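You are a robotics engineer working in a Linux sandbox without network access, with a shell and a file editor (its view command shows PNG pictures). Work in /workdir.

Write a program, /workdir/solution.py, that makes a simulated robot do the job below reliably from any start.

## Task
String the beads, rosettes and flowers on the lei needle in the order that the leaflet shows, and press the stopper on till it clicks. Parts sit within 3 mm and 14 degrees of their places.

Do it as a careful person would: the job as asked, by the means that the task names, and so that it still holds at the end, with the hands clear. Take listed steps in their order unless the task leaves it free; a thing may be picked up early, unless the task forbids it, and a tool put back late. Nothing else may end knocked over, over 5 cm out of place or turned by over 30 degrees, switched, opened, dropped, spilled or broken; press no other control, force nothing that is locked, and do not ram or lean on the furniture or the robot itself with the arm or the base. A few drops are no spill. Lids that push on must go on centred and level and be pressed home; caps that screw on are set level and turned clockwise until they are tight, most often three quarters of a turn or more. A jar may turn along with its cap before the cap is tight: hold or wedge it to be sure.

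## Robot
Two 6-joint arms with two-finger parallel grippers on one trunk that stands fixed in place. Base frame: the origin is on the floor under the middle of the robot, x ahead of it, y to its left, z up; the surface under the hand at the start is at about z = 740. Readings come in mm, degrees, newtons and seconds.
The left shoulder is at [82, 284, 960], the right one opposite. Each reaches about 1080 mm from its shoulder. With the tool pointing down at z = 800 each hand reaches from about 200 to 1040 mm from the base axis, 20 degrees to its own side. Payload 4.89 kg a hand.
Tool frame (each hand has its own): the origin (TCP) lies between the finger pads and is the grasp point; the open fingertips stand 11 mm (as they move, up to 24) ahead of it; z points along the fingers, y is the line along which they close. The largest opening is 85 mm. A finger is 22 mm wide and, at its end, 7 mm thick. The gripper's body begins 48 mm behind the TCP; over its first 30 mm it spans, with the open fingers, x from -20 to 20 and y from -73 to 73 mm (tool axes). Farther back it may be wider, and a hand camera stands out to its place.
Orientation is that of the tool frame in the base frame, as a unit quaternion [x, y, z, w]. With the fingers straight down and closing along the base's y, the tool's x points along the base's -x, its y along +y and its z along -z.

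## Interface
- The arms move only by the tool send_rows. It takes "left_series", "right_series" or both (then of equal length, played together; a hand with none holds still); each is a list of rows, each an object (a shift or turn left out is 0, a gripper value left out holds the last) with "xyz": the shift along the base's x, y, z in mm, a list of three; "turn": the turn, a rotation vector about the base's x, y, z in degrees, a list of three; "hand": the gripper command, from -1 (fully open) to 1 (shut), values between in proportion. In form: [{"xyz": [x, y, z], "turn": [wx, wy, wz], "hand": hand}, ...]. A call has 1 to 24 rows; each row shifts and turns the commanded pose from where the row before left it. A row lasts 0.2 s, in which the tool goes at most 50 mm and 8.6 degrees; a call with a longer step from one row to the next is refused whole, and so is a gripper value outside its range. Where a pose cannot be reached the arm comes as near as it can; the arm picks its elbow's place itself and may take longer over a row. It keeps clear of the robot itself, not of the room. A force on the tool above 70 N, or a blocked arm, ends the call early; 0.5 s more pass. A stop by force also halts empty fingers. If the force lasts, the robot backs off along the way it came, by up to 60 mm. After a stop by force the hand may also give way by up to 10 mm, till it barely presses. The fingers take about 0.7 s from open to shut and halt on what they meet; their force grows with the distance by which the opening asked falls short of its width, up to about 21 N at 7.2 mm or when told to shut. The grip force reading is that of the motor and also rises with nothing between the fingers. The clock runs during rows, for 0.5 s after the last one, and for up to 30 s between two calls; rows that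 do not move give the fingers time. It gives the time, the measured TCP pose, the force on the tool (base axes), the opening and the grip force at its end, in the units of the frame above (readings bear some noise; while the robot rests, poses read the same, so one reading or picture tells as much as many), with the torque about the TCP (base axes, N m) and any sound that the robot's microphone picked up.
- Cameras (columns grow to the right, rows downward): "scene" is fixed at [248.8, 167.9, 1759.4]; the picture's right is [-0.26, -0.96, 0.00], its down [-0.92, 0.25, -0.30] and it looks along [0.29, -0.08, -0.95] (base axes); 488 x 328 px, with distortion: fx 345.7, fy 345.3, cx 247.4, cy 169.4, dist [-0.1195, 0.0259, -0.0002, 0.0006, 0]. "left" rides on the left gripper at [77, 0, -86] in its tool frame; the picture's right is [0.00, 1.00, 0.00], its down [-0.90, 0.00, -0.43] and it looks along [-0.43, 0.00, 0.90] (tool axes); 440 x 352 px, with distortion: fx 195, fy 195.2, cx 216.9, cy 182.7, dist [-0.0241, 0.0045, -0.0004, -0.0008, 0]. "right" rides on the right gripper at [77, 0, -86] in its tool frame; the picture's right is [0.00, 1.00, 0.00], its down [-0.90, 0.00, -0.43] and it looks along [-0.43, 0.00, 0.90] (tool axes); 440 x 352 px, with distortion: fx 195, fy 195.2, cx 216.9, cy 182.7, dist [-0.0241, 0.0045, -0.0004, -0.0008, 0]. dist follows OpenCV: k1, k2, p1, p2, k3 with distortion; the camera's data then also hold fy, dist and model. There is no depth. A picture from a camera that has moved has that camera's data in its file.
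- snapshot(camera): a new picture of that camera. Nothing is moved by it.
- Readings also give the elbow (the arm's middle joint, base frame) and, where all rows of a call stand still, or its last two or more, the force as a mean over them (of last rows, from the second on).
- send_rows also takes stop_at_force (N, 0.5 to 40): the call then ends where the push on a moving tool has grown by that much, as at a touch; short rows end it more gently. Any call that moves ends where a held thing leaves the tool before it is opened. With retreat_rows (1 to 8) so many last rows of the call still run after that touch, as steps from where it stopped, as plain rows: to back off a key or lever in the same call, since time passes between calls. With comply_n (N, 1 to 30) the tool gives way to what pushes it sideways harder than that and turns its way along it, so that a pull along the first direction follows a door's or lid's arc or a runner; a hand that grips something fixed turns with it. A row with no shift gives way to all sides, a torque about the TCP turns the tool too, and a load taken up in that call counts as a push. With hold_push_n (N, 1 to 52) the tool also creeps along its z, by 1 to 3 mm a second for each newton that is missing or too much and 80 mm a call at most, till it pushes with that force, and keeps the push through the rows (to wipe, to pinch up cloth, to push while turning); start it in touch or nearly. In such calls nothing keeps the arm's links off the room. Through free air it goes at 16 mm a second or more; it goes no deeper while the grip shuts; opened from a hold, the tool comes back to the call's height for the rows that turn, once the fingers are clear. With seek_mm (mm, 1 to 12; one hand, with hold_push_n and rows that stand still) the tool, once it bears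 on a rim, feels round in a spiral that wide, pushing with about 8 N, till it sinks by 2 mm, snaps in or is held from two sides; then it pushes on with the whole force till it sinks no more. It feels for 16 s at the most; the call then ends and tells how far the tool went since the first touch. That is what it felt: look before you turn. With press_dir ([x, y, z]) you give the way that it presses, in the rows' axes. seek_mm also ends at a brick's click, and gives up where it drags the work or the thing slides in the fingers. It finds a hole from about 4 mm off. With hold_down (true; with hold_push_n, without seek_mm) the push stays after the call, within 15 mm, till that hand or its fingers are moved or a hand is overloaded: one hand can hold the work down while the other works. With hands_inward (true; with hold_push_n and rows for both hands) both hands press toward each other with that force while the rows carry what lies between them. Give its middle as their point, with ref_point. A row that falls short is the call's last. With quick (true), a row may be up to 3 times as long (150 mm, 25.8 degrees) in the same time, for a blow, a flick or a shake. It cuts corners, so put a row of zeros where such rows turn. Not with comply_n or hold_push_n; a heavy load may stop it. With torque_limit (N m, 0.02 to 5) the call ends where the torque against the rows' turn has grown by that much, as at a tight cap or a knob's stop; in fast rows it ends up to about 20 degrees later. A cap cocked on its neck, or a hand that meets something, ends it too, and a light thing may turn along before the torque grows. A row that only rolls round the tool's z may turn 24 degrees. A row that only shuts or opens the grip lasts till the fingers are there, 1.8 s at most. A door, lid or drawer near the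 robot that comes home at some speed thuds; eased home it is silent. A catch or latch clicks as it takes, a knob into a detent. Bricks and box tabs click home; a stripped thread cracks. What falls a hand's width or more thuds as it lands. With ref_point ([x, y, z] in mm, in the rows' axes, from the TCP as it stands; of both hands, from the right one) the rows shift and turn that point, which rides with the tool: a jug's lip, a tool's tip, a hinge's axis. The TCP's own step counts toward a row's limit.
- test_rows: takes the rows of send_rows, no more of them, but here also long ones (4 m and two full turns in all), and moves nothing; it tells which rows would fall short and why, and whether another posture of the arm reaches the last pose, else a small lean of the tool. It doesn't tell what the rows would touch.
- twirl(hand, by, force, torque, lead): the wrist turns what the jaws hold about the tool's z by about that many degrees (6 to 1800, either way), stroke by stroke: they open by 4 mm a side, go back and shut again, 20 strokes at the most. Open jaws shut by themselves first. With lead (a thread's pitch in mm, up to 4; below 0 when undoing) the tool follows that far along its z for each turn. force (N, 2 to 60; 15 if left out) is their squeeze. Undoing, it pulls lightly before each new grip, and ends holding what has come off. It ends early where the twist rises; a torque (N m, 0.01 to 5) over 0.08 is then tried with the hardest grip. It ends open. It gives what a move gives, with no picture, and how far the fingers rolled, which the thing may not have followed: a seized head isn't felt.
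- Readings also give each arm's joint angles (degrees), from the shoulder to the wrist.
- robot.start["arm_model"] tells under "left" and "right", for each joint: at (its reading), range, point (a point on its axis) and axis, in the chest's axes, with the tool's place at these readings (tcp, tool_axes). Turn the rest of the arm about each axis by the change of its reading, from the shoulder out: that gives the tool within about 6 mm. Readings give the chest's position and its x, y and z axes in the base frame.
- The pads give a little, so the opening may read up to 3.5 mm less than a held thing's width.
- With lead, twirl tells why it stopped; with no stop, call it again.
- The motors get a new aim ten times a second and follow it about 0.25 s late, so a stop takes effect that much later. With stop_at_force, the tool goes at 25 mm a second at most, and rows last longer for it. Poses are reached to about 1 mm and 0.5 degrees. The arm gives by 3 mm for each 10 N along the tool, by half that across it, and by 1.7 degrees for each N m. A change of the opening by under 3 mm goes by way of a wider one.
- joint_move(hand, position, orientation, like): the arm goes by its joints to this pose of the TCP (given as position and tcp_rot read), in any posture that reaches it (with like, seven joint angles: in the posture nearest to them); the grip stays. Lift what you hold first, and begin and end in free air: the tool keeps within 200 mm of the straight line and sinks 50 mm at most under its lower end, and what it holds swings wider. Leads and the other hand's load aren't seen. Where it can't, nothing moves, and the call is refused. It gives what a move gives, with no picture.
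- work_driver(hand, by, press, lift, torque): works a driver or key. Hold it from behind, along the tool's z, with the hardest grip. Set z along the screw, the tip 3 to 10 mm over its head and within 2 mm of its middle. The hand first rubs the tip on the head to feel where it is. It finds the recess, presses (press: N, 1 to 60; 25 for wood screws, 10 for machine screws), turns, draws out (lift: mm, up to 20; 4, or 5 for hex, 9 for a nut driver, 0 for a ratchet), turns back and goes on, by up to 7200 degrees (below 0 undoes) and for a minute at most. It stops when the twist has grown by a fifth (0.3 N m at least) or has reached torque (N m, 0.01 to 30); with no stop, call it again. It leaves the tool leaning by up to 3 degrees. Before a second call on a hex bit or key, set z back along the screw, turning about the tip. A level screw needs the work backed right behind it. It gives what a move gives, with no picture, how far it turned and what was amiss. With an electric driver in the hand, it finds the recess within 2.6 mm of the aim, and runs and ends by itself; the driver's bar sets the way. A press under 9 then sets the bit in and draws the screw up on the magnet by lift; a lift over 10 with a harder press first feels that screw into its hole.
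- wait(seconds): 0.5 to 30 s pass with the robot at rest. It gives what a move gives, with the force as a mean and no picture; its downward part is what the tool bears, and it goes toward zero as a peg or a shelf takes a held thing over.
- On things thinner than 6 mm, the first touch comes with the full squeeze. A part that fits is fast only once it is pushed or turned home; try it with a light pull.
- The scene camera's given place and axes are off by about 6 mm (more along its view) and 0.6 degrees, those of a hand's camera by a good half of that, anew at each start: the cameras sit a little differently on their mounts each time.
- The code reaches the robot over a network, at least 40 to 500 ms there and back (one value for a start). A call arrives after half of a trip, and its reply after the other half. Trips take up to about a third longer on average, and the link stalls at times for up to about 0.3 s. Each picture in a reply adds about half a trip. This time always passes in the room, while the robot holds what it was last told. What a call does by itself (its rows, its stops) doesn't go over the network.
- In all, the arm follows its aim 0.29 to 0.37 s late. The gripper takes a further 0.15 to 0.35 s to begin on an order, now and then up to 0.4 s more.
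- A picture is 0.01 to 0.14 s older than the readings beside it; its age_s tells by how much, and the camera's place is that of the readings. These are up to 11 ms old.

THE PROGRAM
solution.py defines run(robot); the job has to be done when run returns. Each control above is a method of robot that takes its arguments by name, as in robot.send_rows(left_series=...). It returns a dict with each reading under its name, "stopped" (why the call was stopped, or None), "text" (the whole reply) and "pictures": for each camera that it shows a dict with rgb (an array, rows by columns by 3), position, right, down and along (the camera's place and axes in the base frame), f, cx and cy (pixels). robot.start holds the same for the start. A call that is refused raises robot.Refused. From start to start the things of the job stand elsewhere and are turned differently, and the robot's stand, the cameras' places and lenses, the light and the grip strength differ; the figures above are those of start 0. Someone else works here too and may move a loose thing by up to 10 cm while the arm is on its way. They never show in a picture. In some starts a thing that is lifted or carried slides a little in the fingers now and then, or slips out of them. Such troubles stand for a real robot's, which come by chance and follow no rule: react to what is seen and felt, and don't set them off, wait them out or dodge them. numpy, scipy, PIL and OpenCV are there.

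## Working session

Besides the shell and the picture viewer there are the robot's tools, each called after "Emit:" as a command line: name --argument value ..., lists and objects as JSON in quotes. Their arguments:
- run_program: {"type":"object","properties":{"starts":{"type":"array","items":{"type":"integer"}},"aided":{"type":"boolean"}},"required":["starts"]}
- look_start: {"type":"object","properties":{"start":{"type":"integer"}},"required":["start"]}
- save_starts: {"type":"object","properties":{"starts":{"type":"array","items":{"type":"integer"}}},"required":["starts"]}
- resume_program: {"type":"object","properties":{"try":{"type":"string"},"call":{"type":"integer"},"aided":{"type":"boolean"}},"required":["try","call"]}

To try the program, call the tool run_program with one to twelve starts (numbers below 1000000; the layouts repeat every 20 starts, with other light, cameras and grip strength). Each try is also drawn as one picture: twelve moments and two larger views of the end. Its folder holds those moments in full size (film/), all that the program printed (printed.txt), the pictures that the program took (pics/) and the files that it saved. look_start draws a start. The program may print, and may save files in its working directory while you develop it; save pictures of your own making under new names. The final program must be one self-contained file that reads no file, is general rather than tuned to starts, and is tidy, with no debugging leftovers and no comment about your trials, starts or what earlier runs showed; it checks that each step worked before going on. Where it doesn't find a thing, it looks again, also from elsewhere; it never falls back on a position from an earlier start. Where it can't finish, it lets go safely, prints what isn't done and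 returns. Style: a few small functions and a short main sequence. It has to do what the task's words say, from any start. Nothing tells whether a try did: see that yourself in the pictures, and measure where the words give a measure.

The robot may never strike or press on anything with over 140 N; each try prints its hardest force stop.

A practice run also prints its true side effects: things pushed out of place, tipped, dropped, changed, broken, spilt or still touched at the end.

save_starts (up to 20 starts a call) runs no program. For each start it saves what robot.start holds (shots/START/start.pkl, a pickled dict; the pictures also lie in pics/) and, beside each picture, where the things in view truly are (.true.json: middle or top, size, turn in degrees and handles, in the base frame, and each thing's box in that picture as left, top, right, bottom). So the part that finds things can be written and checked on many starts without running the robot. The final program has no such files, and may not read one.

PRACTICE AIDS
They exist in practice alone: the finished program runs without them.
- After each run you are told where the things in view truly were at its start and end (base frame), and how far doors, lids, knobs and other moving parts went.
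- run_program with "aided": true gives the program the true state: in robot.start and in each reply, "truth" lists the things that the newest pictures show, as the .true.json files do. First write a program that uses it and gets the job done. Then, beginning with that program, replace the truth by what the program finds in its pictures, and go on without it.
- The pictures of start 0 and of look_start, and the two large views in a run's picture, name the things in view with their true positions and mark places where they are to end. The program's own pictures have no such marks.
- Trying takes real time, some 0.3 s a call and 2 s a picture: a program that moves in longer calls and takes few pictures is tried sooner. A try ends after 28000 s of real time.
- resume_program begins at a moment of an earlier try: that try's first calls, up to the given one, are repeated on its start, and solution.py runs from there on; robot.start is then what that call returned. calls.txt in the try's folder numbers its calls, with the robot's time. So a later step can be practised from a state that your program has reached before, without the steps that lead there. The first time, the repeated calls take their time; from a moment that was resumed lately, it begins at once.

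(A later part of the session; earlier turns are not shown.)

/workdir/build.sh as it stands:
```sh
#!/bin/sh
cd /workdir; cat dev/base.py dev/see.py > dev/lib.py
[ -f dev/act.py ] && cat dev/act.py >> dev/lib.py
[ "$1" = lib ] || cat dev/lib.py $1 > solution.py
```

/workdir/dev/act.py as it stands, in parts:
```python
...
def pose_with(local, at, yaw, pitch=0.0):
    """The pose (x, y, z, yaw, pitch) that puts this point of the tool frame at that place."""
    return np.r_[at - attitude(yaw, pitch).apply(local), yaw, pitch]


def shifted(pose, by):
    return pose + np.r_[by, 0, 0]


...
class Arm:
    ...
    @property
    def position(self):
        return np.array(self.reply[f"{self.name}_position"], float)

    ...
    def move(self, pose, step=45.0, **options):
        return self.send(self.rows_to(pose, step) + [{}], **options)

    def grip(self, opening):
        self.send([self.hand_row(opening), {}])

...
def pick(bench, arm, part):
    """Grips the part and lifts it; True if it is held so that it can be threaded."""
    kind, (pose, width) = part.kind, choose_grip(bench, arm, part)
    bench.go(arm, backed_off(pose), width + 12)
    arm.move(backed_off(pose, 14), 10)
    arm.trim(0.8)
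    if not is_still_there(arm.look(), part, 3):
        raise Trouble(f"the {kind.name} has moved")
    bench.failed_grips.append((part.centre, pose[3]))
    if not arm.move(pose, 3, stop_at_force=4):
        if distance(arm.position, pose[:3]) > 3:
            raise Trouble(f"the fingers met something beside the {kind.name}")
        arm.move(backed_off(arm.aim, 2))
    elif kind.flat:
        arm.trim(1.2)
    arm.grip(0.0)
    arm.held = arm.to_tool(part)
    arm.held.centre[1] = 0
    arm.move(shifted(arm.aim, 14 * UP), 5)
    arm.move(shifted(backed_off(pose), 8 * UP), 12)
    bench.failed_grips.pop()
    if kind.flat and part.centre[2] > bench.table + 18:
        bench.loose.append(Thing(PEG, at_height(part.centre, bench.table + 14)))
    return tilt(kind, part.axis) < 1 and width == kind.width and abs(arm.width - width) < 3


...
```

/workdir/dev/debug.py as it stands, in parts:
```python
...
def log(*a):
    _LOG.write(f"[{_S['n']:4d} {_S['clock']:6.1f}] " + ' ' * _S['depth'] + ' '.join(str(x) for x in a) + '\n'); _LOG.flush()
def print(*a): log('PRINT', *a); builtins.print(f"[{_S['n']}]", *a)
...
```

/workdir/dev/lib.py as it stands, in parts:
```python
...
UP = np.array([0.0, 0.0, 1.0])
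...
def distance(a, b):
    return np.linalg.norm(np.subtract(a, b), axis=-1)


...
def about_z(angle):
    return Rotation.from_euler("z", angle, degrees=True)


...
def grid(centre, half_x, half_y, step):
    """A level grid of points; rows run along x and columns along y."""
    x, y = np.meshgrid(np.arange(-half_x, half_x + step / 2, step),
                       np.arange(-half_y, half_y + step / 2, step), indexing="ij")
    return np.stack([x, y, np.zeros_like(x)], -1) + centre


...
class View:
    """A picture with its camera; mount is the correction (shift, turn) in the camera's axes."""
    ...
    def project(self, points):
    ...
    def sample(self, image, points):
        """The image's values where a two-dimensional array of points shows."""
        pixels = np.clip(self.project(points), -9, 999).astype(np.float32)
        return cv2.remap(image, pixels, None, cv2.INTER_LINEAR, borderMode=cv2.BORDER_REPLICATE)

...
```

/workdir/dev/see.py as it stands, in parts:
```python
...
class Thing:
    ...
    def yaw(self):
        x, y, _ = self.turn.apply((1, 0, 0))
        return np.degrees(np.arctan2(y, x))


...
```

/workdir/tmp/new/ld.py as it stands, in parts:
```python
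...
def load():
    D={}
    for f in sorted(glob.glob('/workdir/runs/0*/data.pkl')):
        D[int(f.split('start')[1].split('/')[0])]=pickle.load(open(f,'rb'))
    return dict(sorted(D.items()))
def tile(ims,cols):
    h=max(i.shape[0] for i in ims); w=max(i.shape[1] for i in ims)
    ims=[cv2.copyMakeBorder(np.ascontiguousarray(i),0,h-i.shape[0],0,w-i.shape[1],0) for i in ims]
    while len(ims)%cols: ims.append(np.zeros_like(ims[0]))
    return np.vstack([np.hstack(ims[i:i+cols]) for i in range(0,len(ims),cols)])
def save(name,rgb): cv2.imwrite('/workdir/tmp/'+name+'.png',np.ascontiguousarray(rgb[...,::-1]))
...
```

```bash
cd /workdir; awk -F'[][]' '$2+0>=24 && $2+0<=110' runs/020_start38/log.txt | cut -c1-210 | grep -v -E "> r [0-9]+  \[" ; awk -F'[][]' '$2+0>=99 && $2+0<=107' runs/020_start38/log.txt | cut -c1-200; python - <<'E'
import pickle
P=pickle.load(open('/workdir/runs/020_start38/pics.pkl','rb'))['pics']
for p in P:
    if 80<p['call']<115: print(p['call'],[(t['name'][:6],t['centre'][2],t['yaw']) for t in p['truth'] if 855<t['centre'][2]<870 and 'leaf' not in t['name']])
E
```

```text
[  33  968.8] =calibrate [[ 1.91  0.19  5.44  0.12 -0.08  0.09],739.6]
[  33  968.8] =calibrate [[ 3.09 -1.02  2.81 -0.03 -0.01 -0.48],740.6]
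[  33  968.8] fit pics[12, 14, 16, 18, 20, 13, 15, 17, 19, 21] <needle stand [710.91 -38.29 751.1 ] ax[0. 0. 1.] yaw0 s[0.4  0.38 0.22 0.23 0.24 0.25 0.41 0.21 0.22 0.14]> d [-3.19 -0.58  0.  ] 
[  33  968.8] fit pics[12, 14, 16, 18, 20, 13, 15, 17, 19, 21] <leaflet [969.98  52.71 874.1 ] ax[-0.86  0.12  0.5 ] yaw-8 s[0.1  0.15 0.15 0.03 0.16 0.16 0.15 0.05 0.04 0.06]> d [33.89 95.42  0.  ] 
[  33  968.8] fit pics[12, 14, 16, 18, 20, 13, 15, 17, 19, 21] <mat [719.79 -38.9  743.1 ] ax[0. 0. 1.] yaw0 s[0.5  0.66 0.47 0.41 0.49 0.53 0.6  0.48 0.47 0.46]> d [35.69  3.8   0.  ] 
[  33  968.8] fit pics[12, 14, 16, 18, 20, 13, 15, 17, 19, 21] <board [719.53 163.41 750.1 ] ax[0. 0. 1.] yaw0 s[ 0.48  0.72  0.7   0.65  0.62  0.22  0.44 -0.08  0.04  0.35]> d [35.43  3.11  0.  ] TRUE err[-0.4
[  33  968.8] fit pics[12, 14, 16, 18, 20, 13, 15, 17, 19, 21] <board [ 720.46 -242.79  750.1 ] ax[0. 0. 1.] yaw-0 s[ 0.19  0.45 -0.12  0.06  0.27  0.47  0.69  0.69  0.61  0.6 ]> d [36.36  2.92  0.  ] TRUE err[
[  33  968.8] find_loose  pics[4, 6, 8, 10, 12, 14, 16, 18, 20, 5, 7, 9, 11, 13, 15, 17, 19, 21]
[  33  968.8] =stock 740.1 <purple flower [ 758.1  -174.71  761.1 ] ax[0. 0. 1.] yaw0 s0.04> <glass bead [838.1  115.29 752.1 ] ax[0. 0. 1.] yaw0 s0.08> <stopper [ 600.1  -320.71  752.1 ] ax[0. 0. 1.] yaw0 s0.1
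[  33  968.8] fetch  purple flower
[  34  987.6]     > l 7  [574.6 400.9 970.1] F [ 0.6 -0.6  0.8] w 85.1 0.1 
[  34  987.6]  inspect  right <purple flower [ 758.1  -174.71  761.1 ] ax[0. 0. 1.] yaw0 s0.04>
[  46 1008.4]  =inspect pics[22, 23, 24, 25, 26, 27] <purple flower [ 751.88 -175.29  766.3 ] ax[-0.3  -0.95  0.  ] yaw-18 s[0.54 0.65 0.51 0.77 0.61 0.43]> TRUE err[-0.12 -0.29  0.3 ] yaw163.0 tilt90 gain 0.35
[  46 1008.4]  pick  right <purple flower [ 751.88 -175.29  766.3 ] ax[-0.3  -0.95  0.  ] yaw-18 s[0.54 0.65 0.51 0.77 0.61 0.43]>
[  46 1008.4]   =choose_grip [[ 750.16 -181.68  780.5    75.     25.  ],44.336000000000006]
[  50 1018.6]   fit pics[28] <purple flower [ 751.96 -176.16  766.3 ] ax[-0.3  -0.95  0.  ] yaw-18 s[0.59]> d [ 0.08 -0.87  0.  ] TRUE err[-0.04 -1.16  0.3 ] yaw163.0 tilt90
[  51 1020.9]      > r 6 {'stop_at_force': 4} [ 750.3 -182.1  781.3] F [ 0.  -0.1  0.3] w 56.6 0.1 
[  54 1026.3]  =held <purple flower [-0.01  0.   16.35] ax[ 0.9   0.04 -0.42] yaw-111 s0.0>
[  54 1026.3]  set_down  right
[  56 1033.9]      > r 6 {'stop_at_force': 4} [ 438.1 -236.8  768. ] F [0.3 0.9 0.7] w 32.6 25.0 
[  57 1036.1]      > r 18 {'stop_at_force': 2.5} [ 438.3 -236.8  761.3] F [-0.2  0.4  0.8] w 32.6 25.5 STOP stopped in row 8 (right hand): the force on the tool changed
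[  60 1040.3]  inspect  right <purple flower [ 439.1  -221.35  742.6 ] ax[0. 0. 1.] yaw0 s0.0>
[  66 1050.2]  =inspect pics[29, 30, 31] <purple flower [ 437.14 -224.42  743.35] ax[0. 0. 1.] yaw-45 s[1.   0.97 0.92]> TRUE err[-0.86 -0.42  1.35] yaw-45.0 tilt0 gain 0.006
[  66 1050.2]  pick  right <purple flower [ 437.14 -224.42  743.35] ax[0. 0. 1.] yaw-45 s[1.   0.97 0.92]>
[  66 1050.2]   =choose_grip [[ 437.14 -224.42  764.01   -0.46    0.  ],32.6]
[  70 1056.9]   fit pics[32] <purple flower [ 437.17 -223.95  743.35] ax[0. 0. 1.] yaw-45 s[0.92]> d [0.03 0.46 0.  ] TRUE err[-0.83  0.05  1.35] yaw-45.0 tilt0
[  71 1059.2]      > r 6 {'stop_at_force': 4} [ 436.7 -224.6  764.4] F [-0.2  0.  -0.8] w 45.2 0.1 
[  74 1064.8]  =held <purple flower [-0.35  0.   21.05] ax[-0.  0. -1.] yaw-135 s0.0>
[  74 1064.8] thread  right 62
[  74 1064.8]  set_on_needle  right 62
[  74 1064.8]   approach_needle  right 16.658535981659753 0
[  78 1070.5]    fit pics[33, 34] <needle stand [709.87 -39.5  751.1 ] ax[0. 0. 1.] yaw0 s[0.52 0.56]> d [0.77 3.21 0.  ] TRUE err[ -1.13  -0.5  -68.9 ] yaw-90.0 tilt0
[  80 1072.6]    fit pics[35] <needle stand [710.29 -39.12 751.1 ] ax[0. 0. 1.] yaw0 s[0.48]> d [0.42 0.38 0.  ] TRUE err[ -0.71  -0.12 -68.9 ] yaw-90.0 tilt0
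[  80 1072.6]   =approach_needle 
[  80 1072.6]   held_as_seen right 
[  80 1072.6]   =held_as_seen <purple flower [-0.35  0.   21.05] ax[-0.  0. -1.] yaw-135 s0.0>
[  81 1074.7]      > r 5 {'stop_at_force': 3.5} [708.9 -39.6 925.7] F [-0.1 -0.7 -0.6] w 32.1 25.5 
[  86 1084.2]      > r 20 {'stop_at_force': 3.5} [709.6 -39.2 907.1] F [-0.5 -0.6 -0.2] w 32.1 25.0 
[  87 1086.0]     > r 5 {'stop_at_force': 6} [709.9 -39.  889.3] F [-0.6 -1.2 -0.2] w 32.1 25.0 
[  89 1089.3]  lies_on_top  right purple flower
[  91 1090.5]  =lies_on_top True
[  91 1090.5] straighten  purple flower 45 0
[  93 1092.0]  fit pics[37] <purple flower [709.63 -39.71 866.6 ] ax[0. 0. 1.] yaw59 s[0.72]> d [-0.23 -0.2   0.  ] TRUE err[-1.37 -0.71  0.6 ] yaw-30.0 tilt0
[  99 1099.2]  fit pics[38, 39, 40] <purple flower [710.14 -38.72 866.6 ] ax[0. 0. 1.] yaw61 s[0.54 0.67 0.65]> d [0.28 0.78 0.  ] TRUE err[-0.86  0.28  0.6 ] yaw-30.0 tilt0
[ 101 1105.3]     > r 9 {'stop_at_force': 4} [694.1 -43.  901.9] F [ 0.4  0.2 -0.2] w 44.6 0.1 
[ 103 1108.8]     > r 7 {'stop_at_force': 3} [694.3 -44.5 889.6] F [-0.7 -0.4  0.6] w 44.6 0.0 
[ 107 1115.8] PRINT Trying again: the purple flower lay 16 degrees off its place.
[ 107 1115.8] straighten  purple flower 45 1
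[ 109 1117.7]  fit pics[41] <purple flower [710.41 -40.32 866.6 ] ax[0. 0. 1.] yaw45 s[0.75]> d [ 0.54 -0.81  0.  ] TRUE err[-0.59 -0.32  0.6 ] yaw-47.0 tilt0
[ 109 1117.7] fetch  glass bead
[ 110 1120.8]  inspect  left <glass bead [838.1  115.29 752.1 ] ax[0. 0. 1.] yaw0 s0.08>
[  99 1099.2]  fit pics[38, 39, 40] <purple flower [710.14 -38.72 866.6 ] ax[0. 0. 1.] yaw61 s[0.54 0.67 0.65]> d [0.28 0.78 0.  ] TRUE err[-0.86  0.28  0.6 ] yaw-30.0 tilt0
[ 100 1102.7]     > r 11  [694.3 -43.  940.7] F [0.4 0.4 0.2] w 44.6 0.0 
[ 101 1105.3]     > r 9 {'stop_at_force': 4} [694.1 -43.  901.9] F [ 0.4  0.2 -0.2] w 44.6 0.1 
[ 102 1106.5]     > r 2  [694.7 -43.7 901.9] F [-0.9  1.  -0.6] w 44.6 0.1 
[ 103 1108.8]     > r 7 {'stop_at_force': 3} [694.3 -44.5 889.6] F [-0.7 -0.4  0.6] w 44.6 0.0 
[ 104 1111.0]     > r 2  [694.3 -44.5 889.7] F [ 0.3 -0.5 -0.3] w 31.3 24.9 
[ 105 1112.6]     > r 3  [693.6 -39.8 890.6] F [-0.9  0.5  0.6] w 31.3 25.5 
[ 106 1114.2]     > r 2  [693.6 -39.7 890.6] F [-0.8  0.3 -0.1] w 43.9 0.0 
[ 107 1115.8]     > r 4  [693.8 -39.7 939.5] F [ 0.4 -0.8  0. ] w 43.9 0.1 
[ 107 1115.8] PRINT Trying again: the purple flower lay 16 degrees off its place.
[ 107 1115.8] straighten  purple flower 45 1
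91 [('ribbon', 860.0, 45.0), ('lei fl', 866.0, -30.0)]
93 [('ribbon', 860.0, 45.0), ('lei fl', 866.0, -30.0)]
95 [('ribbon', 860.0, 45.0), ('lei fl', 866.0, -30.0)]
97 [('ribbon', 860.0, 45.0), ('lei fl', 866.0, -30.0)]
99 [('ribbon', 860.0, 45.0), ('lei fl', 866.0, -30.0)]
109 [('ribbon', 860.0, 37.0), ('lei fl', 866.0, -47.0)]
112 [('ribbon', 860.0, 37.0), ('lei fl', 866.0, -47.0)]
114 [('ribbon', 860.0, 37.0), ('lei fl', 866.0, -47.0)]
```

```bash
cd /workdir && python - <<'E'
p='dev/act.py'; s=open(p).read()
s=s.replace('''        arm.grip(0.0)
        arm.move(arm.aim + pose_with(local, wanted.centre, hand_yaw, 35) - pose)
''','''        arm.grip(0.0)
        arm.move(shifted(arm.aim, 3 * UP))  # or it would drag the part below round with it
        arm.move(arm.aim + pose_with(local, wanted.centre, hand_yaw, 35) - pose)
''')
open(p,'w').write(s)
E
./build.sh lib; cd tmp; ls -d ../runs/*start{21,26,30,33,35,37,38} | tr '\n' ' '; cat > leaf2.py <<'E'
from ld import *
import re,glob
ims=[]
for s in (21,26,30,33,35,37,38):
    run=sorted(r for r in glob.glob(f'../runs/01*_start{s}') if glob.glob(r+'/pics.pkl'))[-1]
    R=pickle.load(open(run+'/pics.pkl','rb')); L=open(run+'/log.txt').read()
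    m=re.search(r'<leaflet \[(.*?)\] ax\[(.*?)\] yaw(\S+)',L); c=np.array(m.group(1).split(),float); T=about_z(float(m.group(3)))*Rotation.from_euler('y',-60,degrees=True)
    G=c+T.apply(grid(np.zeros(3),158,216,0.9).reshape(-1,3)).reshape(grid(np.zeros(3),158,216,0.9).shape); G=G[::-1,::-1]
    best=None
    for p in R['pics']:
        V=View(p,R['mount']['left' if p['position'][1]>c[1] else 'right'],85); u=V.sample(V.unhidden,G[::8,::8]).mean(); sc=u**4/distance(V.eye,c)
        if best is None or sc>best[0]: best=(sc,V)
    V=best[1]; im=cv2.remap(V.picture['rgb'],V.project(G).astype(np.float32),None,cv2.INTER_CUBIC); cv2.putText(im,str(s),(5,20),0,.7,(255,0,0),2); ims.append(im)
save('o',tile(ims,3))
E
python leaf2.py
```

```text
../runs/012_start21 ../runs/017_start26 ../runs/017_start30 ../runs/017_start33 ../runs/018_start26 ../runs/018_start30 ../runs/018_start33 ../runs/018_start35 ../runs/018_start37 ../runs/018_start38 ../runs/019_start30 ../runs/019_start35 ../runs/019_start37 ../runs/019_start38 ../runs/020_start38 
```

View /workdir/tmp/o.png

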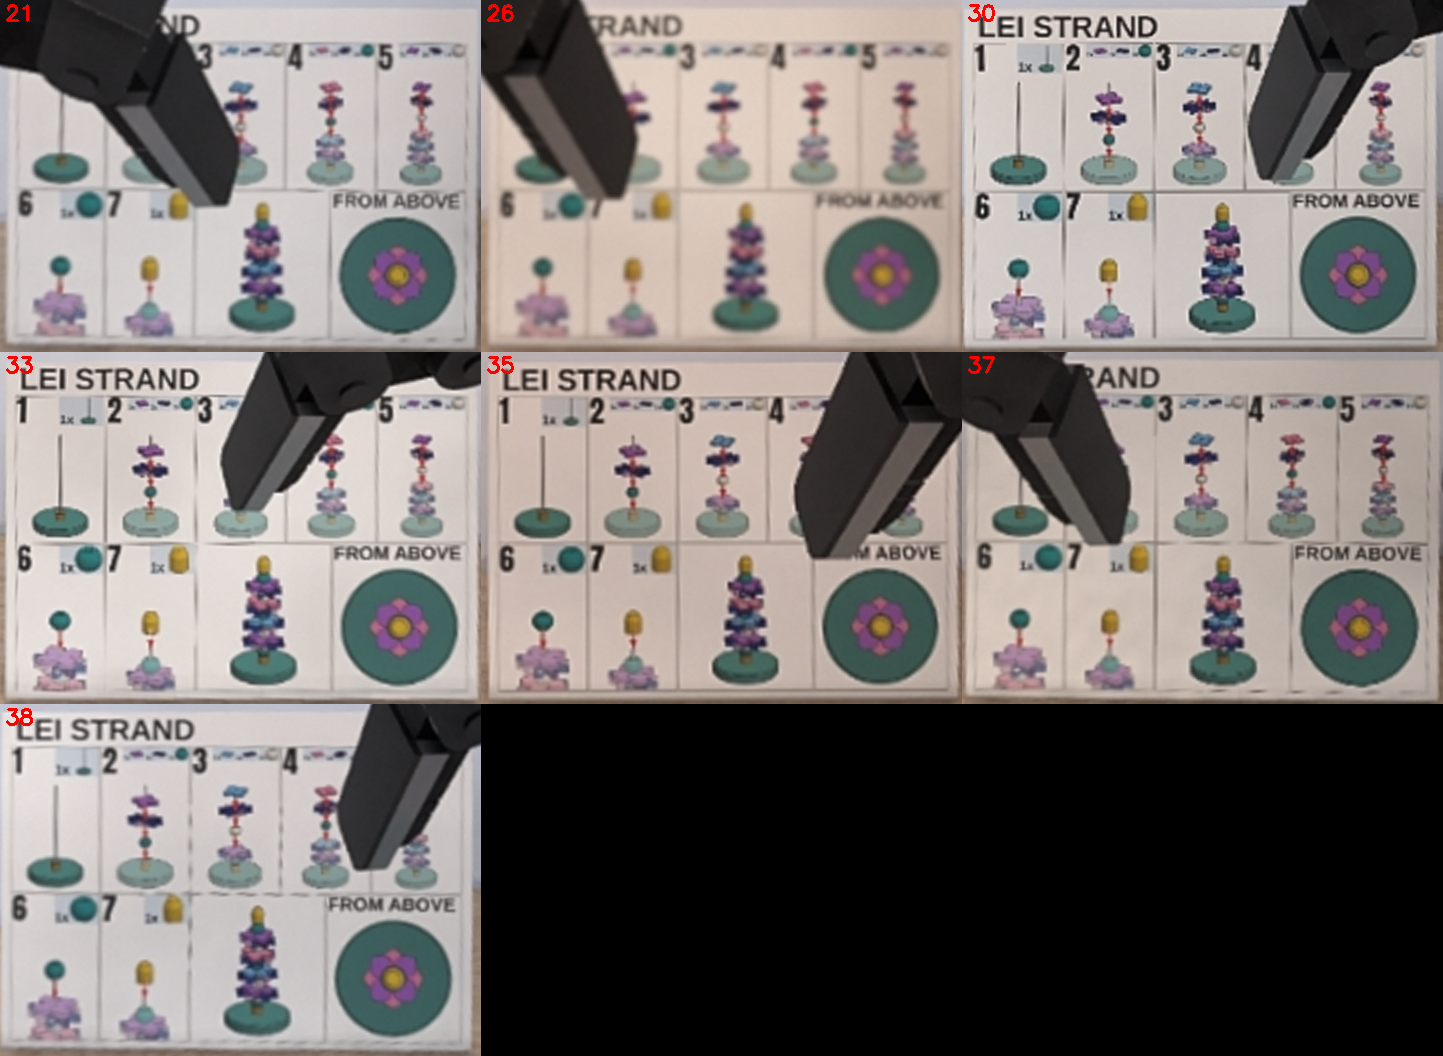

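```bash
cd /workdir/tmp && cat > moved.py <<'E'
import pickle,glob,numpy as np
for run in sorted(glob.glob('../runs/01[3-9]*')):
    try: P=pickle.load(open(run+'/pics.pkl','rb'))['pics']
    except Exception: continue
    out=[]
    for key in ('needle stand','cutting mat','petal board','rosette board','leaflet'):
        seq=[(p['call'],t['centre'][0],t['centre'][1],t['yaw']) for p in P if 'truth' in p for t in p['truth'] if key in t['name']]
        if not seq: continue
        a=np.array(seq); j=np.where((np.hypot(*np.diff(a[:,1:3],axis=0).T)>3)|(np.abs(np.diff(a[:,3]))>2))[0]
        for k in j: out.append(f"{key}@{a[k,0]:.0f}-{a[k+1,0]:.0f} {a[k+1,1:]-a[k,1:]}")
    if out: print(run[8:],*out,sep=' | ')
E
python moved.py; grep -h -o "Trying again: .*" ../runs/01[2-7]*/log.txt | sed -E 's/(glass|pearl) bead/bead/; s/(purple|blue|pink) flower/flower/' | sort | uniq -c
```

```text
018_start30 | rosette board@763-778 [-1.  3.  0.]
018_start33 | needle stand@742-755 [-4.  0. -4.]
018_start37 | leaflet@801-844 [5. 1. 1.]
019_start35 | needle stand@162-187 [-11.  -7.  -1.]
      1 Trying again: the bead has moved.
      7 Trying again: the bead has shifted too far in the fingers.
      2 Trying again: the bead is not where it was.
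      4 Trying again: the fingers have no room at the rosette.
      5 Trying again: the fingers met something beside the bead.
      8 Trying again: the left hand was held up on its way.
      9 Trying again: the right hand was held up on its way.
      1 Trying again: the rosette does not show on the needle.
      1 Trying again: the rosette has moved.
      1 Trying again: the rosette has slipped out of the fingers.
      2 Trying again: the stopper does not go onto the needle.
      2 Trying again: the stopper has not clicked.
      1 Trying again: the stopper is not where it was.
```

```bash
cd /workdir && grep -c "held up" runs/0*/log.txt | grep -v ":0"; grep -h -o "PRINT.*" runs/017*/log.txt | sort | uniq -c; ./build.sh && awk 'length>120' solution.py; python -m pyflakes solution.py 2>&1 | head; python - <<'E'
import ast,re
s=open('/workdir/solution.py').read(); t=ast.parse(s)
names=[n.name for n in ast.walk(t) if isinstance(n,(ast.FunctionDef,ast.ClassDef))]+[x.id for n in t.body if isinstance(n,ast.Assign) for tt in n.targets for x in ast.walk(tt) if isinstance(x,ast.Name)]
print([n for n in names if len(re.findall(r'\b'+n+r'\b',s))<2])
print(sorted([(n.end_lineno-n.lineno+1,n.name) for n in ast.walk(t) if isinstance(n,ast.FunctionDef)])[-8:], len(s.split('\n')))
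E
```

```text
runs/013_start22/log.txt:8
runs/013_start34/log.txt:1
runs/013_start36/log.txt:8
      1 PRINT Trying again: the rosette has moved.
python3.13: No module named pyflakes
[]
[(20, 'straighten'), (20, 'track_texture'), (21, 'go'), (21, 'silhouette'), (22, 'grip_options'), (24, 'pick'), (24, 'viewpoints'), (29, 'calibrate')] 1072
```

```bash
cd /workdir && ./build.sh && cp solution.py tmp/final_v6.py && tail -22 solution.py
```

```text
        except Trouble as trouble:
            print(f"Trying again: {trouble}.")
    return step(*arguments, tries - 1)


def run(robot):
    bench = Bench(robot)
    try:
        persist(3, bench.first_look)
        for kind, yaw in STRAND:
            persist(8, add_to_strand, bench, kind, yaw)
            if kind.flat:
                persist(4, straighten, bench, kind, yaw)
            bench.strung.append(kind)
        persist(3, press_home, bench)
    except (Trouble, robot.Refused) as trouble:
        print(f"Not done: {trouble}; {len(bench.strung)} of {len(STRAND)} parts are on the needle.")
    try:
        if bench.stand:
            persist(3, lambda attempt: clear_hands(bench))
    except (Trouble, robot.Refused) as trouble:
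        print(f"The hands are not parked: {trouble}.")
```

Emit:
run_program --starts '[41,42,43,47,48,52,54,55,56,59]'

```text
start 41: the program ran to its end; ended at 873 s after 540 calls; force stops 0; side effects: none; picture: runs/021_start41/film.png
truly, at the start (base frame, mm): glass bead middle [502.0, -15.0, 750.0], turned -106.0 degrees; ribbon rosette middle [673.0, 203.0, 762.0], turned -76.0 degrees; lei flower middle [574.0, -265.0, 761.0], turned -55.0 degrees; pearl bead middle [467.0, -59.0, 747.0], turned 166.0 degrees; ribbon rosette middle [679.0, 295.0, 762.0], turned -25.0 degrees; lei flower middle [672.0, -177.0, 761.0], turned -4.0 degrees; glass bead middle [762.0, 268.0, 747.0], turned -96.0 degrees; ribbon rosette middle [573.0, 209.0, 762.0], turned 26.0 degrees; lei flower middle [572.0, -180.0, 761.0], turned 47.0 degrees; pearl bead middle [599.0, -354.0, 747.0], turned -79.0 degrees; ribbon rosette middle [579.0, 301.0, 762.0], turned 77.0 degrees; lei flower middle [674.0, -262.0, 761.0], turned 98.0 degrees; glass bead middle [686.0, 383.0, 747.0], turned 172.0 degrees; needle stopper middle [670.0, -82.0, 760.0], turned 37.0 degrees; strand petal board middle [622.0, -196.0, 751.0], turned -89.0 degrees; strand rosette board middle [624.0, 221.0, 751.0], turned -93.0 degrees
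truly, at the end (base frame, mm): glass bead middle [610.0, 9.0, 875.0], turned -104.0 degrees; ribbon rosette middle [610.0, 9.0, 835.0], turned -2.0 degrees; lei flower middle [609.0, 9.0, 791.0], turned 1.0 degrees; pearl bead middle [610.0, 9.0, 850.0], turned 168.0 degrees; ribbon rosette middle [610.0, 9.0, 860.0], turned 45.0 degrees; lei flower middle [610.0, 9.0, 816.0], turned -47.0 degrees; glass bead middle [610.0, 8.0, 825.0], turned -106.0 degrees; ribbon rosette middle [610.0, 9.0, 810.0], turned -49.0 degrees; lei flower middle [611.0, 9.0, 841.0], turned 90.0 degrees; ribbon rosette middle [610.0, 8.0, 786.0], turned -89.0 degrees; lei flower middle [610.0, 9.0, 865.0], turned 135.0 degrees; needle stopper middle [610.0, 9.0, 895.0], turned 66.0 degrees; strand rosette board middle [624.0, 220.0, 751.0], turned -93.0 degrees; strand petal board middle [622.0, -196.0, 751.0], turned -89.0 degrees
Trying again: the pearl bead is not where it was.

start 42: the program ran to its end; ended at 1210 s after 597 calls; force stops 0; side effects: none; picture: runs/021_start42/film.png
truly, at the start (base frame, mm): glass bead middle [906.0, 312.0, 748.0], turned -77.0 degrees; ribbon rosette middle [820.0, 198.0, 762.0], turned -73.0 degrees; lei flower middle [711.0, -266.0, 761.0], turned -60.0 degrees; pearl bead middle [691.0, 5.0, 750.0], turned -18.0 degrees; ribbon rosette middle [820.0, 290.0, 762.0], turned -22.0 degrees; lei flower middle [817.0, -188.0, 761.0], turned -9.0 degrees; glass bead middle [856.0, 86.0, 757.0], turned -83.0 degrees; ribbon rosette middle [720.0, 198.0, 762.0], turned 29.0 degrees; lei flower middle [717.0, -182.0, 761.0], turned 42.0 degrees; pearl bead middle [607.0, 84.0, 747.0], turned -178.0 degrees; ribbon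 rosette middle [720.0, 290.0, 762.0], turned 80.0 degrees; lei flower middle [811.0, -273.0, 761.0], turned 93.0 degrees; glass bead middle [832.0, 33.0, 750.0], turned -38.0 degrees; needle stopper middle [851.0, -109.0, 761.0], turned 104.0 degrees; strand petal board middle [766.0, -202.0, 751.0], turned -94.0 degrees; strand rosette board middle [770.0, 213.0, 751.0], turned -90.0 degrees
truly, at the end (base frame, mm): ribbon rosette middle [759.0, 7.0, 860.0], turned 44.0 degrees; lei flower middle [760.0, 7.0, 791.0], turned -2.0 degrees; ribbon rosette middle [760.0, 8.0, 835.0], turned -2.0 degrees; lei flower middle [760.0, 7.0, 816.0], turned -47.0 degrees; glass bead middle [760.0, 7.0, 875.0], turned -75.0 degrees; ribbon rosette middle [760.0, 7.0, 811.0], turned -47.0 degrees; lei flower middle [760.0, 8.0, 841.0], turned 88.0 degrees; ribbon rosette middle [760.0, 7.0, 786.0], turned -94.0 degrees; lei flower middle [759.0, 8.0, 865.0], turned 133.0 degrees; needle stopper middle [760.0, 7.0, 895.0], turned 95.0 degrees; strand rosette board middle [770.0, 213.0, 751.0], turned -90.0 degrees; strand petal board middle [766.0, -203.0, 751.0], turned -94.0 degrees

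start 43: the program ran to its end; ended at 974 s after 629 calls; force stops 0; side effects: none; picture: runs/021_start43/film.png
truly, at the start (base frame, mm): glass bead middle [420.0, 345.0, 747.0], turned 105.0 degrees; ribbon rosette middle [620.0, 298.0, 762.0], turned -73.0 degrees; lei flower middle [520.0, -161.0, 761.0], turned -56.0 degrees; pearl bead middle [610.0, -246.0, 747.0], turned 65.0 degrees; ribbon rosette middle [620.0, 390.0, 762.0], turned -22.0 degrees; lei flower middle [620.0, -76.0, 761.0], turned -5.0 degrees; glass bead middle [483.0, 114.0, 750.0], turned -92.0 degrees; ribbon rosette middle [520.0, 299.0, 762.0], turned 29.0 degrees; lei flower middle [520.0, -76.0, 761.0], turned 46.0 degrees; pearl bead middle [417.0, -151.0, 748.0], turned -79.0 degrees; ribbon rosette middle [520.0, 391.0, 762.0], turned 80.0 degrees; lei flower middle [620.0, -161.0, 761.0], turned 97.0 degrees; glass bead middle [451.0, 168.0, 750.0], turned -33.0 degrees; needle stopper middle [422.0, 206.0, 750.0], turned 13.0 degrees; strand rosette board middle [570.0, 313.0, 751.0], turned -90.0 degrees; strand petal board middle [570.0, -93.0, 751.0], turned -90.0 degrees
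truly, at the end (base frame, mm): ribbon rosette middle [561.0, 114.0, 860.0], turned 45.0 degrees; lei flower middle [561.0, 113.0, 865.0], turned -44.0 degrees; ribbon rosette middle [561.0, 115.0, 811.0], turned -45.0 degrees; lei flower middle [561.0, 114.0, 816.0], turned -45.0 degrees; glass bead middle [561.0, 114.0, 875.0], turned -99.0 degrees; ribbon rosette middle [561.0, 114.0, 835.0], turned 0.0 degrees; lei flower middle [561.0, 114.0, 841.0], turned 90.0 degrees; ribbon rosette middle [561.0, 115.0, 786.0], turned -89.0 degrees; lei flower middle [561.0, 114.0, 791.0], turned -179.0 degrees; needle stopper middle [561.0, 114.0, 895.0], turned 14.0 degrees; strand rosette board middle [571.0, 313.0, 751.0], turned -90.0 degrees; lei needle stand middle [561.0, 114.0, 820.0], turned -90.0 degrees; strand cutting mat middle [570.0, 112.0, 741.0], turned -90.0 degrees; strand petal board middle [570.0, -93.0, 751.0], turned -90.0 degrees
Trying again: the stopper does not go onto the needle.

start 47: the program ran to its end; ended at 942 s after 549 calls; force stops 0; side effects: none; picture: runs/021_start47/film.png
truly, at the start (base frame, mm): glass bead middle [869.0, 181.0, 757.0], turned -172.0 degrees; ribbon rosette middle [820.0, 248.0, 762.0], turned -73.0 degrees; lei flower middle [720.0, -211.0, 761.0], turned -56.0 degrees; pearl bead middle [903.0, -101.0, 749.0], turned -176.0 degrees; ribbon rosette middle [820.0, 340.0, 762.0], turned -22.0 degrees; lei flower middle [820.0, -126.0, 761.0], turned -5.0 degrees; glass bead middle [636.0, 373.0, 747.0], turned 118.0 degrees; ribbon rosette middle [720.0, 248.0, 762.0], turned 29.0 degrees; lei flower middle [720.0, -126.0, 761.0], turned 46.0 degrees; pearl bead middle [853.0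, 5.0, 750.0], turned -8.0 degrees; ribbon rosette middle [720.0, 340.0, 762.0], turned 80.0 degrees; lei flower middle [820.0, -211.0, 761.0], turned 97.0 degrees; glass bead middle [878.0, 106.0, 750.0], turned -175.0 degrees; needle stopper middle [635.0, 25.0, 750.0], turned -154.0 degrees; strand rosette board middle [770.0, 263.0, 751.0], turned -90.0 degrees; strand petal board middle [770.0, -143.0, 751.0], turned -90.0 degrees
truly, at the end (base frame, mm): glass bead middle [759.0, 60.0, 875.0], turned 171.0 degrees; ribbon rosette middle [759.0, 59.0, 860.0], turned 44.0 degrees; lei flower middle [760.0, 60.0, 791.0], turned -1.0 degrees; pearl bead middle [760.0, 60.0, 850.0], turned -152.0 degrees; ribbon rosette middle [759.0, 60.0, 810.0], turned -45.0 degrees; lei flower middle [759.0, 59.0, 816.0], turned -43.0 degrees; ribbon rosette middle [759.0, 60.0, 835.0], turned -2.0 degrees; lei flower middle [759.0, 60.0, 841.0], turned 91.0 degrees; ribbon rosette middle [759.0, 60.0, 786.0], turned -91.0 degrees; lei flower middle [760.0, 60.0, 865.0], turned 135.0 degrees; glass bead middle [759.0, 59.0, 825.0], turned -178.0 degrees; needle stopper middle [759.0, 60.0, 895.0], turned -161.0 degrees; strand rosette board middle [769.0, 263.0, 751.0], turned -90.0 degrees; strand petal board middle [770.0, -143.0, 751.0], turned -90.0 degrees; lei needle stand middle [759.0, 60.0, 820.0], turned -90.0 degrees; strand cutting mat middle [770.0, 60.0, 741.0], turned -90.0 degrees
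Trying again: the glass bead is not where it was.

start 48: the program ran to its end; ended at 1076 s after 715 calls; force stops 0; side effects: none; picture: runs/021_start48/film.png
truly, at the start (base frame, mm): glass bead middle [777.0, 168.0, 750.0], turned 60.0 degrees; ribbon rosette middle [720.0, 298.0, 762.0], turned -73.0 degrees; lei flower middle [620.0, -161.0, 761.0], turned -56.0 degrees; pearl bead middle [530.0, -200.0, 747.0], turned -85.0 degrees; ribbon rosette middle [720.0, 390.0, 762.0], turned -22.0 degrees; lei flower middle [720.0, -76.0, 761.0], turned -5.0 degrees; glass bead middle [576.0, 132.0, 750.0], turned 112.0 degrees; ribbon rosette middle [620.0, 299.0, 762.0], turned 29.0 degrees; lei flower middle [620.0, -76.0, 761.0], turned 46.0 degrees; pearl bead middle [788.0, -119.0, 757.0], turned 167.0 degrees; ribbon rosette middle [620.0, 391.0, 762.0], turned 80.0 degrees; lei flower middle [720.0, -161.0, 761.0], turned 97.0 degrees; glass bead middle [835.0, 318.0, 748.0], turned 57.0 degrees; needle stopper middle [740.0, 142.0, 753.0], turned 69.0 degrees; strand rosette board middle [670.0, 313.0, 751.0], turned -90.0 degrees; lei needle stand middle [660.0, 110.0, 820.0], turned -90.0 degrees
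truly, at the end (base frame, mm): ribbon rosette middle [660.0, 109.0, 835.0], turned 0.0 degrees; lei flower middle [660.0, 109.0, 865.0], turned -44.0 degrees; pearl bead middle [660.0, 110.0, 850.0], turned -78.0 degrees; ribbon rosette middle [660.0, 110.0, 860.0], turned 44.0 degrees; lei flower middle [660.0, 109.0, 816.0], turned -45.0 degrees; glass bead middle [660.0, 109.0, 875.0], turned 107.0 degrees; ribbon rosette middle [659.0, 109.0, 810.0], turned -45.0 degrees; lei flower middle [659.0, 110.0, 841.0], turned 90.0 degrees; ribbon rosette middle [660.0, 109.0, 786.0], turned -91.0 degrees; lei flower middle [660.0, 109.0, 791.0], turned 179.0 degrees; needle stopper middle [660.0, 109.0, 895.0], turned 87.0 degrees; strand rosette board middle [670.0, 313.0, 751.0], turned -90.0 degrees; lei needle stand middle [660.0, 109.0, 820.0], turned -90.0 degrees; strand cutting mat middle [670.0, 110.0, 741.0], turned -90.0 degrees; strand petal board middle [670.0, -93.0, 751.0], turned -90.0 degrees
Trying again: the glass bead does not stand up.

start 52: the program ran to its end; ended at 968 s after 609 calls; force stops 0; side effects: none; picture: runs/021_start52/film.png
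truly, at the start (base frame, mm): glass bead middle [773.0, -3.0, 750.0], turned 174.0 degrees; ribbon rosette middle [720.0, 149.0, 762.0], turned -73.0 degrees; lei flower middle [620.0, -311.0, 761.0], turned -56.0 degrees; pearl bead middle [572.0, -92.0, 750.0], turned -135.0 degrees; ribbon rosette middle [720.0, 241.0, 762.0], turned -22.0 degrees; lei flower middle [720.0, -226.0, 761.0], turned -5.0 degrees; glass bead middle [804.0, 128.0, 749.0], turned -158.0 degrees; ribbon rosette middle [620.0, 149.0, 762.0], turned 29.0 degrees; lei flower middle [620.0, -226.0, 761.0], turned 46.0 degrees; pearl bead middle [787.0, -278.0, 757.0], turned 50.0 degrees; ribbon rosette middle [620.0, 241.0, 762.0], turned 80.0 degrees; lei flower middle [720.0, -311.0, 761.0], turned 97.0 degrees; glass bead middle [719.0, 332.0, 747.0], turned 31.0 degrees; needle stopper middle [784.0, -317.0, 760.0], turned 78.0 degrees; strand petal board middle [670.0, -243.0, 751.0], turned -90.0 degrees; lei needle stand middle [660.0, -40.0, 820.0], turned -90.0 degrees
truly, at the end (base frame, mm): glass bead middle [655.0, -153.0, 875.0], turned -147.0 degrees; ribbon rosette middle [654.0, -152.0, 835.0], turned 1.0 degrees; lei flower middle [655.0, -153.0, 865.0], turned -45.0 degrees; ribbon rosette middle [655.0, -153.0, 786.0], turned -48.0 degrees; lei flower middle [655.0, -152.0, 816.0], turned 44.0 degrees; glass bead middle [655.0, -152.0, 825.0], turned 110.0 degrees; ribbon rosette middle [654.0, -153.0, 860.0], turned 45.0 degrees; lei flower middle [655.0, -153.0, 841.0], turned 95.0 degrees; ribbon rosette middle [655.0, -153.0, 810.0], turned -49.0 degrees; lei flower middle [655.0, -153.0, 791.0], turned -138.0 degrees; strand petal board middle [760.0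, -351.0, 751.0], turned -69.0 degrees; lei needle stand middle [655.0, -153.0, 820.0], turned -51.0 degrees; strand cutting mat middle [663.0, -148.0, 741.0], turned -50.0 degrees; strand rosette board middle [512.0, -12.0, 751.0], turned -43.0 degrees
Trying again: the rosette is not where it was.

start 54: the program ran to its end; ended at 910 s after 537 calls; force stops 0; side effects: none; picture: runs/021_start54/film.png
truly, at the start (base frame, mm): glass bead middle [734.0, 125.0, 757.0], turned 96.0 degrees; ribbon rosette middle [670.0, 148.0, 762.0], turned -73.0 degrees; lei flower middle [570.0, -310.0, 761.0], turned -56.0 degrees; pearl bead middle [737.0, -236.0, 757.0], turned -70.0 degrees; ribbon rosette middle [670.0, 240.0, 762.0], turned -22.0 degrees; lei flower middle [670.0, -225.0, 761.0], turned -5.0 degrees; glass bead middle [485.0, 76.0, 747.0], turned -74.0 degrees; ribbon rosette middle [570.0, 148.0, 762.0], turned 29.0 degrees; lei flower middle [570.0, -225.0, 761.0], turned 46.0 degrees; pearl bead middle [480.0, -243.0, 747.0], turned 5.0 degrees; ribbon rosette middle [570.0, 240.0, 762.0], turned 80.0 degrees; lei flower middle [670.0, -310.0, 761.0], turned 97.0 degrees; glass bead middle [459.0, -87.0, 747.0], turned -178.0 degrees; needle stopper middle [626.0, -392.0, 748.0], turned 8.0 degrees; strand rosette board middle [620.0, 163.0, 751.0], turned -90.0 degrees; lei needle stand middle [610.0, -40.0, 820.0], turned -90.0 degrees
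truly, at the end (base frame, mm): glass bead middle [610.0, -39.0, 875.0], turned 94.0 degrees; ribbon rosette middle [611.0, -38.0, 835.0], turned -1.0 degrees; lei flower middle [611.0, -38.0, 791.0], turned 0.0 degrees; ribbon rosette middle [611.0, -38.0, 860.0], turned 45.0 degrees; lei flower middle [611.0, -38.0, 816.0], turned -45.0 degrees; ribbon rosette middle [611.0, -38.0, 786.0], turned -90.0 degrees; lei flower middle [611.0, -38.0, 841.0], turned 89.0 degrees; pearl bead middle [611.0, -38.0, 850.0], turned 11.0 degrees; ribbon rosette middle [610.0, -39.0, 810.0], turned -45.0 degrees; lei flower middle [610.0, -39.0, 865.0], turned 134.0 degrees; needle stopper middle [610.0, -39.0, 895.0], turned -105.0 degrees; strand petal board middle [620.0, -243.0, 751.0], turned -90.0 degrees; strand rosette board middle [620.0, 163.0, 751.0], turned -90.0 degrees; lei needle stand middle [610.0, -39.0, 820.0], turned -90.0 degrees; strand cutting mat middle [620.0, -39.0, 741.0], turned -90.0 degrees
Trying again: the glass bead has moved.

start 55: the program ran to its end; ended at 798 s after 486 calls; force stops 0; side effects: none; picture: runs/021_start55/film.png
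truly, at the start (base frame, mm): glass bead middle [673.0, 334.0, 747.0], turned 60.0 degrees; ribbon rosette middle [770.0, 148.0, 762.0], turned -73.0 degrees; lei flower middle [670.0, -310.0, 761.0], turned -56.0 degrees; pearl bead middle [614.0, 11.0, 750.0], turned -176.0 degrees; ribbon rosette middle [770.0, 240.0, 762.0], turned -22.0 degrees; lei flower middle [770.0, -225.0, 761.0], turned -5.0 degrees; glass bead middle [598.0, 147.0, 757.0], turned 28.0 degrees; ribbon rosette middle [670.0, 148.0, 762.0], turned 29.0 degrees; lei flower middle [670.0, -225.0, 761.0], turned 46.0 degrees; pearl bead middle [636.0, -167.0, 757.0], turned -61.0 degrees; ribbon rosette middle [670.0, 241.0, 762.0], turned 80.0 degrees; lei flower middle [770.0, -310.0, 761.0], turned 97.0 degrees; glass bead middle [567.0, -50.0, 747.0], turned 25.0 degrees; needle stopper middle [567.0, -117.0, 750.0], turned 147.0 degrees; strand petal board middle [720.0, -243.0, 751.0], turned -90.0 degrees; strand rosette board middle [720.0, 163.0, 751.0], turned -90.0 degrees
truly, at the end (base frame, mm): ribbon rosette middle [710.0, -41.0, 860.0], turned 46.0 degrees; lei flower middle [710.0, -41.0, 791.0], turned -1.0 degrees; ribbon rosette middle [710.0, -41.0, 835.0], turned 1.0 degrees; lei flower middle [710.0, -41.0, 816.0], turned -46.0 degrees; glass bead middle [710.0, -41.0, 875.0], turned 18.0 degrees; ribbon rosette middle [710.0, -41.0, 811.0], turned -46.0 degrees; lei flower middle [710.0, -41.0, 841.0], turned 91.0 degrees; ribbon rosette middle [710.0, -41.0, 786.0], turned -91.0 degrees; lei flower middle [710.0, -41.0, 866.0], turned 134.0 degrees; needle stopper middle [710.0, -41.0, 895.0], turned 153.0 degrees; strand petal board middle [720.0, -243.0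, 751.0], turned -90.0 degrees; strand rosette board middle [720.0, 162.0, 751.0], turned -90.0 degrees; lei needle stand middle [710.0, -41.0, 820.0], turned -90.0 degrees

start 56: the program ran to its end; ended at 1001 s after 591 calls; force stops 0; side effects: none; picture: runs/021_start56/film.png
truly, at the start (base frame, mm): glass bead middle [570.0, 258.0, 747.0], turned -160.0 degrees; ribbon rosette middle [770.0, 249.0, 762.0], turned -73.0 degrees; lei flower middle [670.0, -211.0, 761.0], turned -56.0 degrees; pearl bead middle [826.0, 89.0, 750.0], turned 131.0 degrees; ribbon rosette middle [770.0, 341.0, 762.0], turned -22.0 degrees; lei flower middle [770.0, -126.0, 761.0], turned -5.0 degrees; glass bead middle [615.0, 381.0, 757.0], turned 36.0 degrees; ribbon rosette middle [670.0, 249.0, 762.0], turned 29.0 degrees; lei flower middle [670.0, -126.0, 761.0], turned 46.0 degrees; pearl bead middle [566.0, -177.0, 747.0], turned 156.0 degrees; ribbon rosette middle [670.0, 341.0, 762.0], turned 80.0 degrees; lei flower middle [770.0, -211.0, 761.0], turned 97.0 degrees; glass bead middle [837.0, 276.0, 757.0], turned 149.0 degrees; needle stopper middle [868.0, -91.0, 748.0], turned 54.0 degrees; strand rosette board middle [720.0, 263.0, 751.0], turned -90.0 degrees; strand petal board middle [720.0, -143.0, 751.0], turned -90.0 degrees
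truly, at the end (base frame, mm): ribbon rosette middle [711.0, 62.0, 860.0], turned 48.0 degrees; lei flower middle [710.0, 62.0, 791.0], turned 0.0 degrees; ribbon rosette middle [711.0, 62.0, 835.0], turned 0.0 degrees; lei flower middle [711.0, 62.0, 816.0], turned -45.0 degrees; glass bead middle [710.0, 62.0, 875.0], turned 18.0 degrees; ribbon rosette middle [711.0, 62.0, 811.0], turned -45.0 degrees; lei flower middle [711.0, 62.0, 841.0], turned 91.0 degrees; ribbon rosette middle [710.0, 62.0, 786.0], turned -90.0 degrees; lei flower middle [710.0, 62.0, 865.0], turned 136.0 degrees; needle stopper middle [710.0, 62.0, 895.0], turned 111.0 degrees; strand rosette board middle [720.0, 264.0, 751.0], turned -90.0 degrees; strand petal board middle [720.0, -143.0, 751.0], turned -90.0 degrees; lei needle stand middle [710.0, 62.0, 820.0], turned -90.0 degrees; strand cutting mat middle [720.0, 61.0, 741.0], turned -90.0 degrees
Trying again: the glass bead is not where it was.

start 59: the program ran to its end; ended at 933 s after 569 calls; force stops 0; side effects: none; picture: runs/021_start59/film.png
truly, at the start (base frame, mm): glass bead middle [664.0, 316.0, 757.0], turned -30.0 degrees; ribbon rosette middle [820.0, 198.0, 762.0], turned -73.0 degrees; lei flower middle [720.0, -260.0, 761.0], turned -56.0 degrees; pearl bead middle [662.0, -197.0, 757.0], turned -149.0 degrees; ribbon rosette middle [820.0, 290.0, 762.0], turned -22.0 degrees; lei flower middle [820.0, -175.0, 761.0], turned -5.0 degrees; glass bead middle [824.0, 101.0, 757.0], turned -31.0 degrees; ribbon rosette middle [720.0, 198.0, 762.0], turned 29.0 degrees; lei flower middle [720.0, -175.0, 761.0], turned 46.0 degrees; ribbon rosette middle [720.0, 290.0, 762.0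], turned 80.0 degrees; lei flower middle [820.0, -260.0, 761.0], turned 97.0 degrees; glass bead middle [621.0, 138.0, 748.0], turned 139.0 degrees; needle stopper middle [831.0, -126.0, 760.0], turned -19.0 degrees; strand petal board middle [770.0, -193.0, 751.0], turned -90.0 degrees; strand rosette board middle [770.0, 213.0, 751.0], turned -90.0 degrees; lei needle stand middle [760.0, 10.0, 820.0], turned -90.0 degrees
truly, at the end (base frame, mm): glass bead middle [761.0, 11.0, 875.0], turned -26.0 degrees; ribbon rosette middle [761.0, 11.0, 835.0], turned -1.0 degrees; lei flower middle [761.0, 11.0, 791.0], turned -2.0 degrees; ribbon rosette middle [761.0, 12.0, 860.0], turned 45.0 degrees; lei flower middle [761.0, 11.0, 816.0], turned -45.0 degrees; ribbon rosette middle [761.0, 11.0, 810.0], turned -46.0 degrees; lei flower middle [760.0, 11.0, 841.0], turned 91.0 degrees; ribbon rosette middle [761.0, 11.0, 786.0], turned -92.0 degrees; lei flower middle [761.0, 11.0, 865.0], turned 135.0 degrees; needle stopper middle [761.0, 11.0, 895.0], turned -61.0 degrees; strand rosette board middle [770.0, 213.0, 751.0], turned -90.0 degrees; strand petal board middle [770.0, -193.0, 751.0], turned -90.0 degrees
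Trying again: the pearl bead is not where it was.
```

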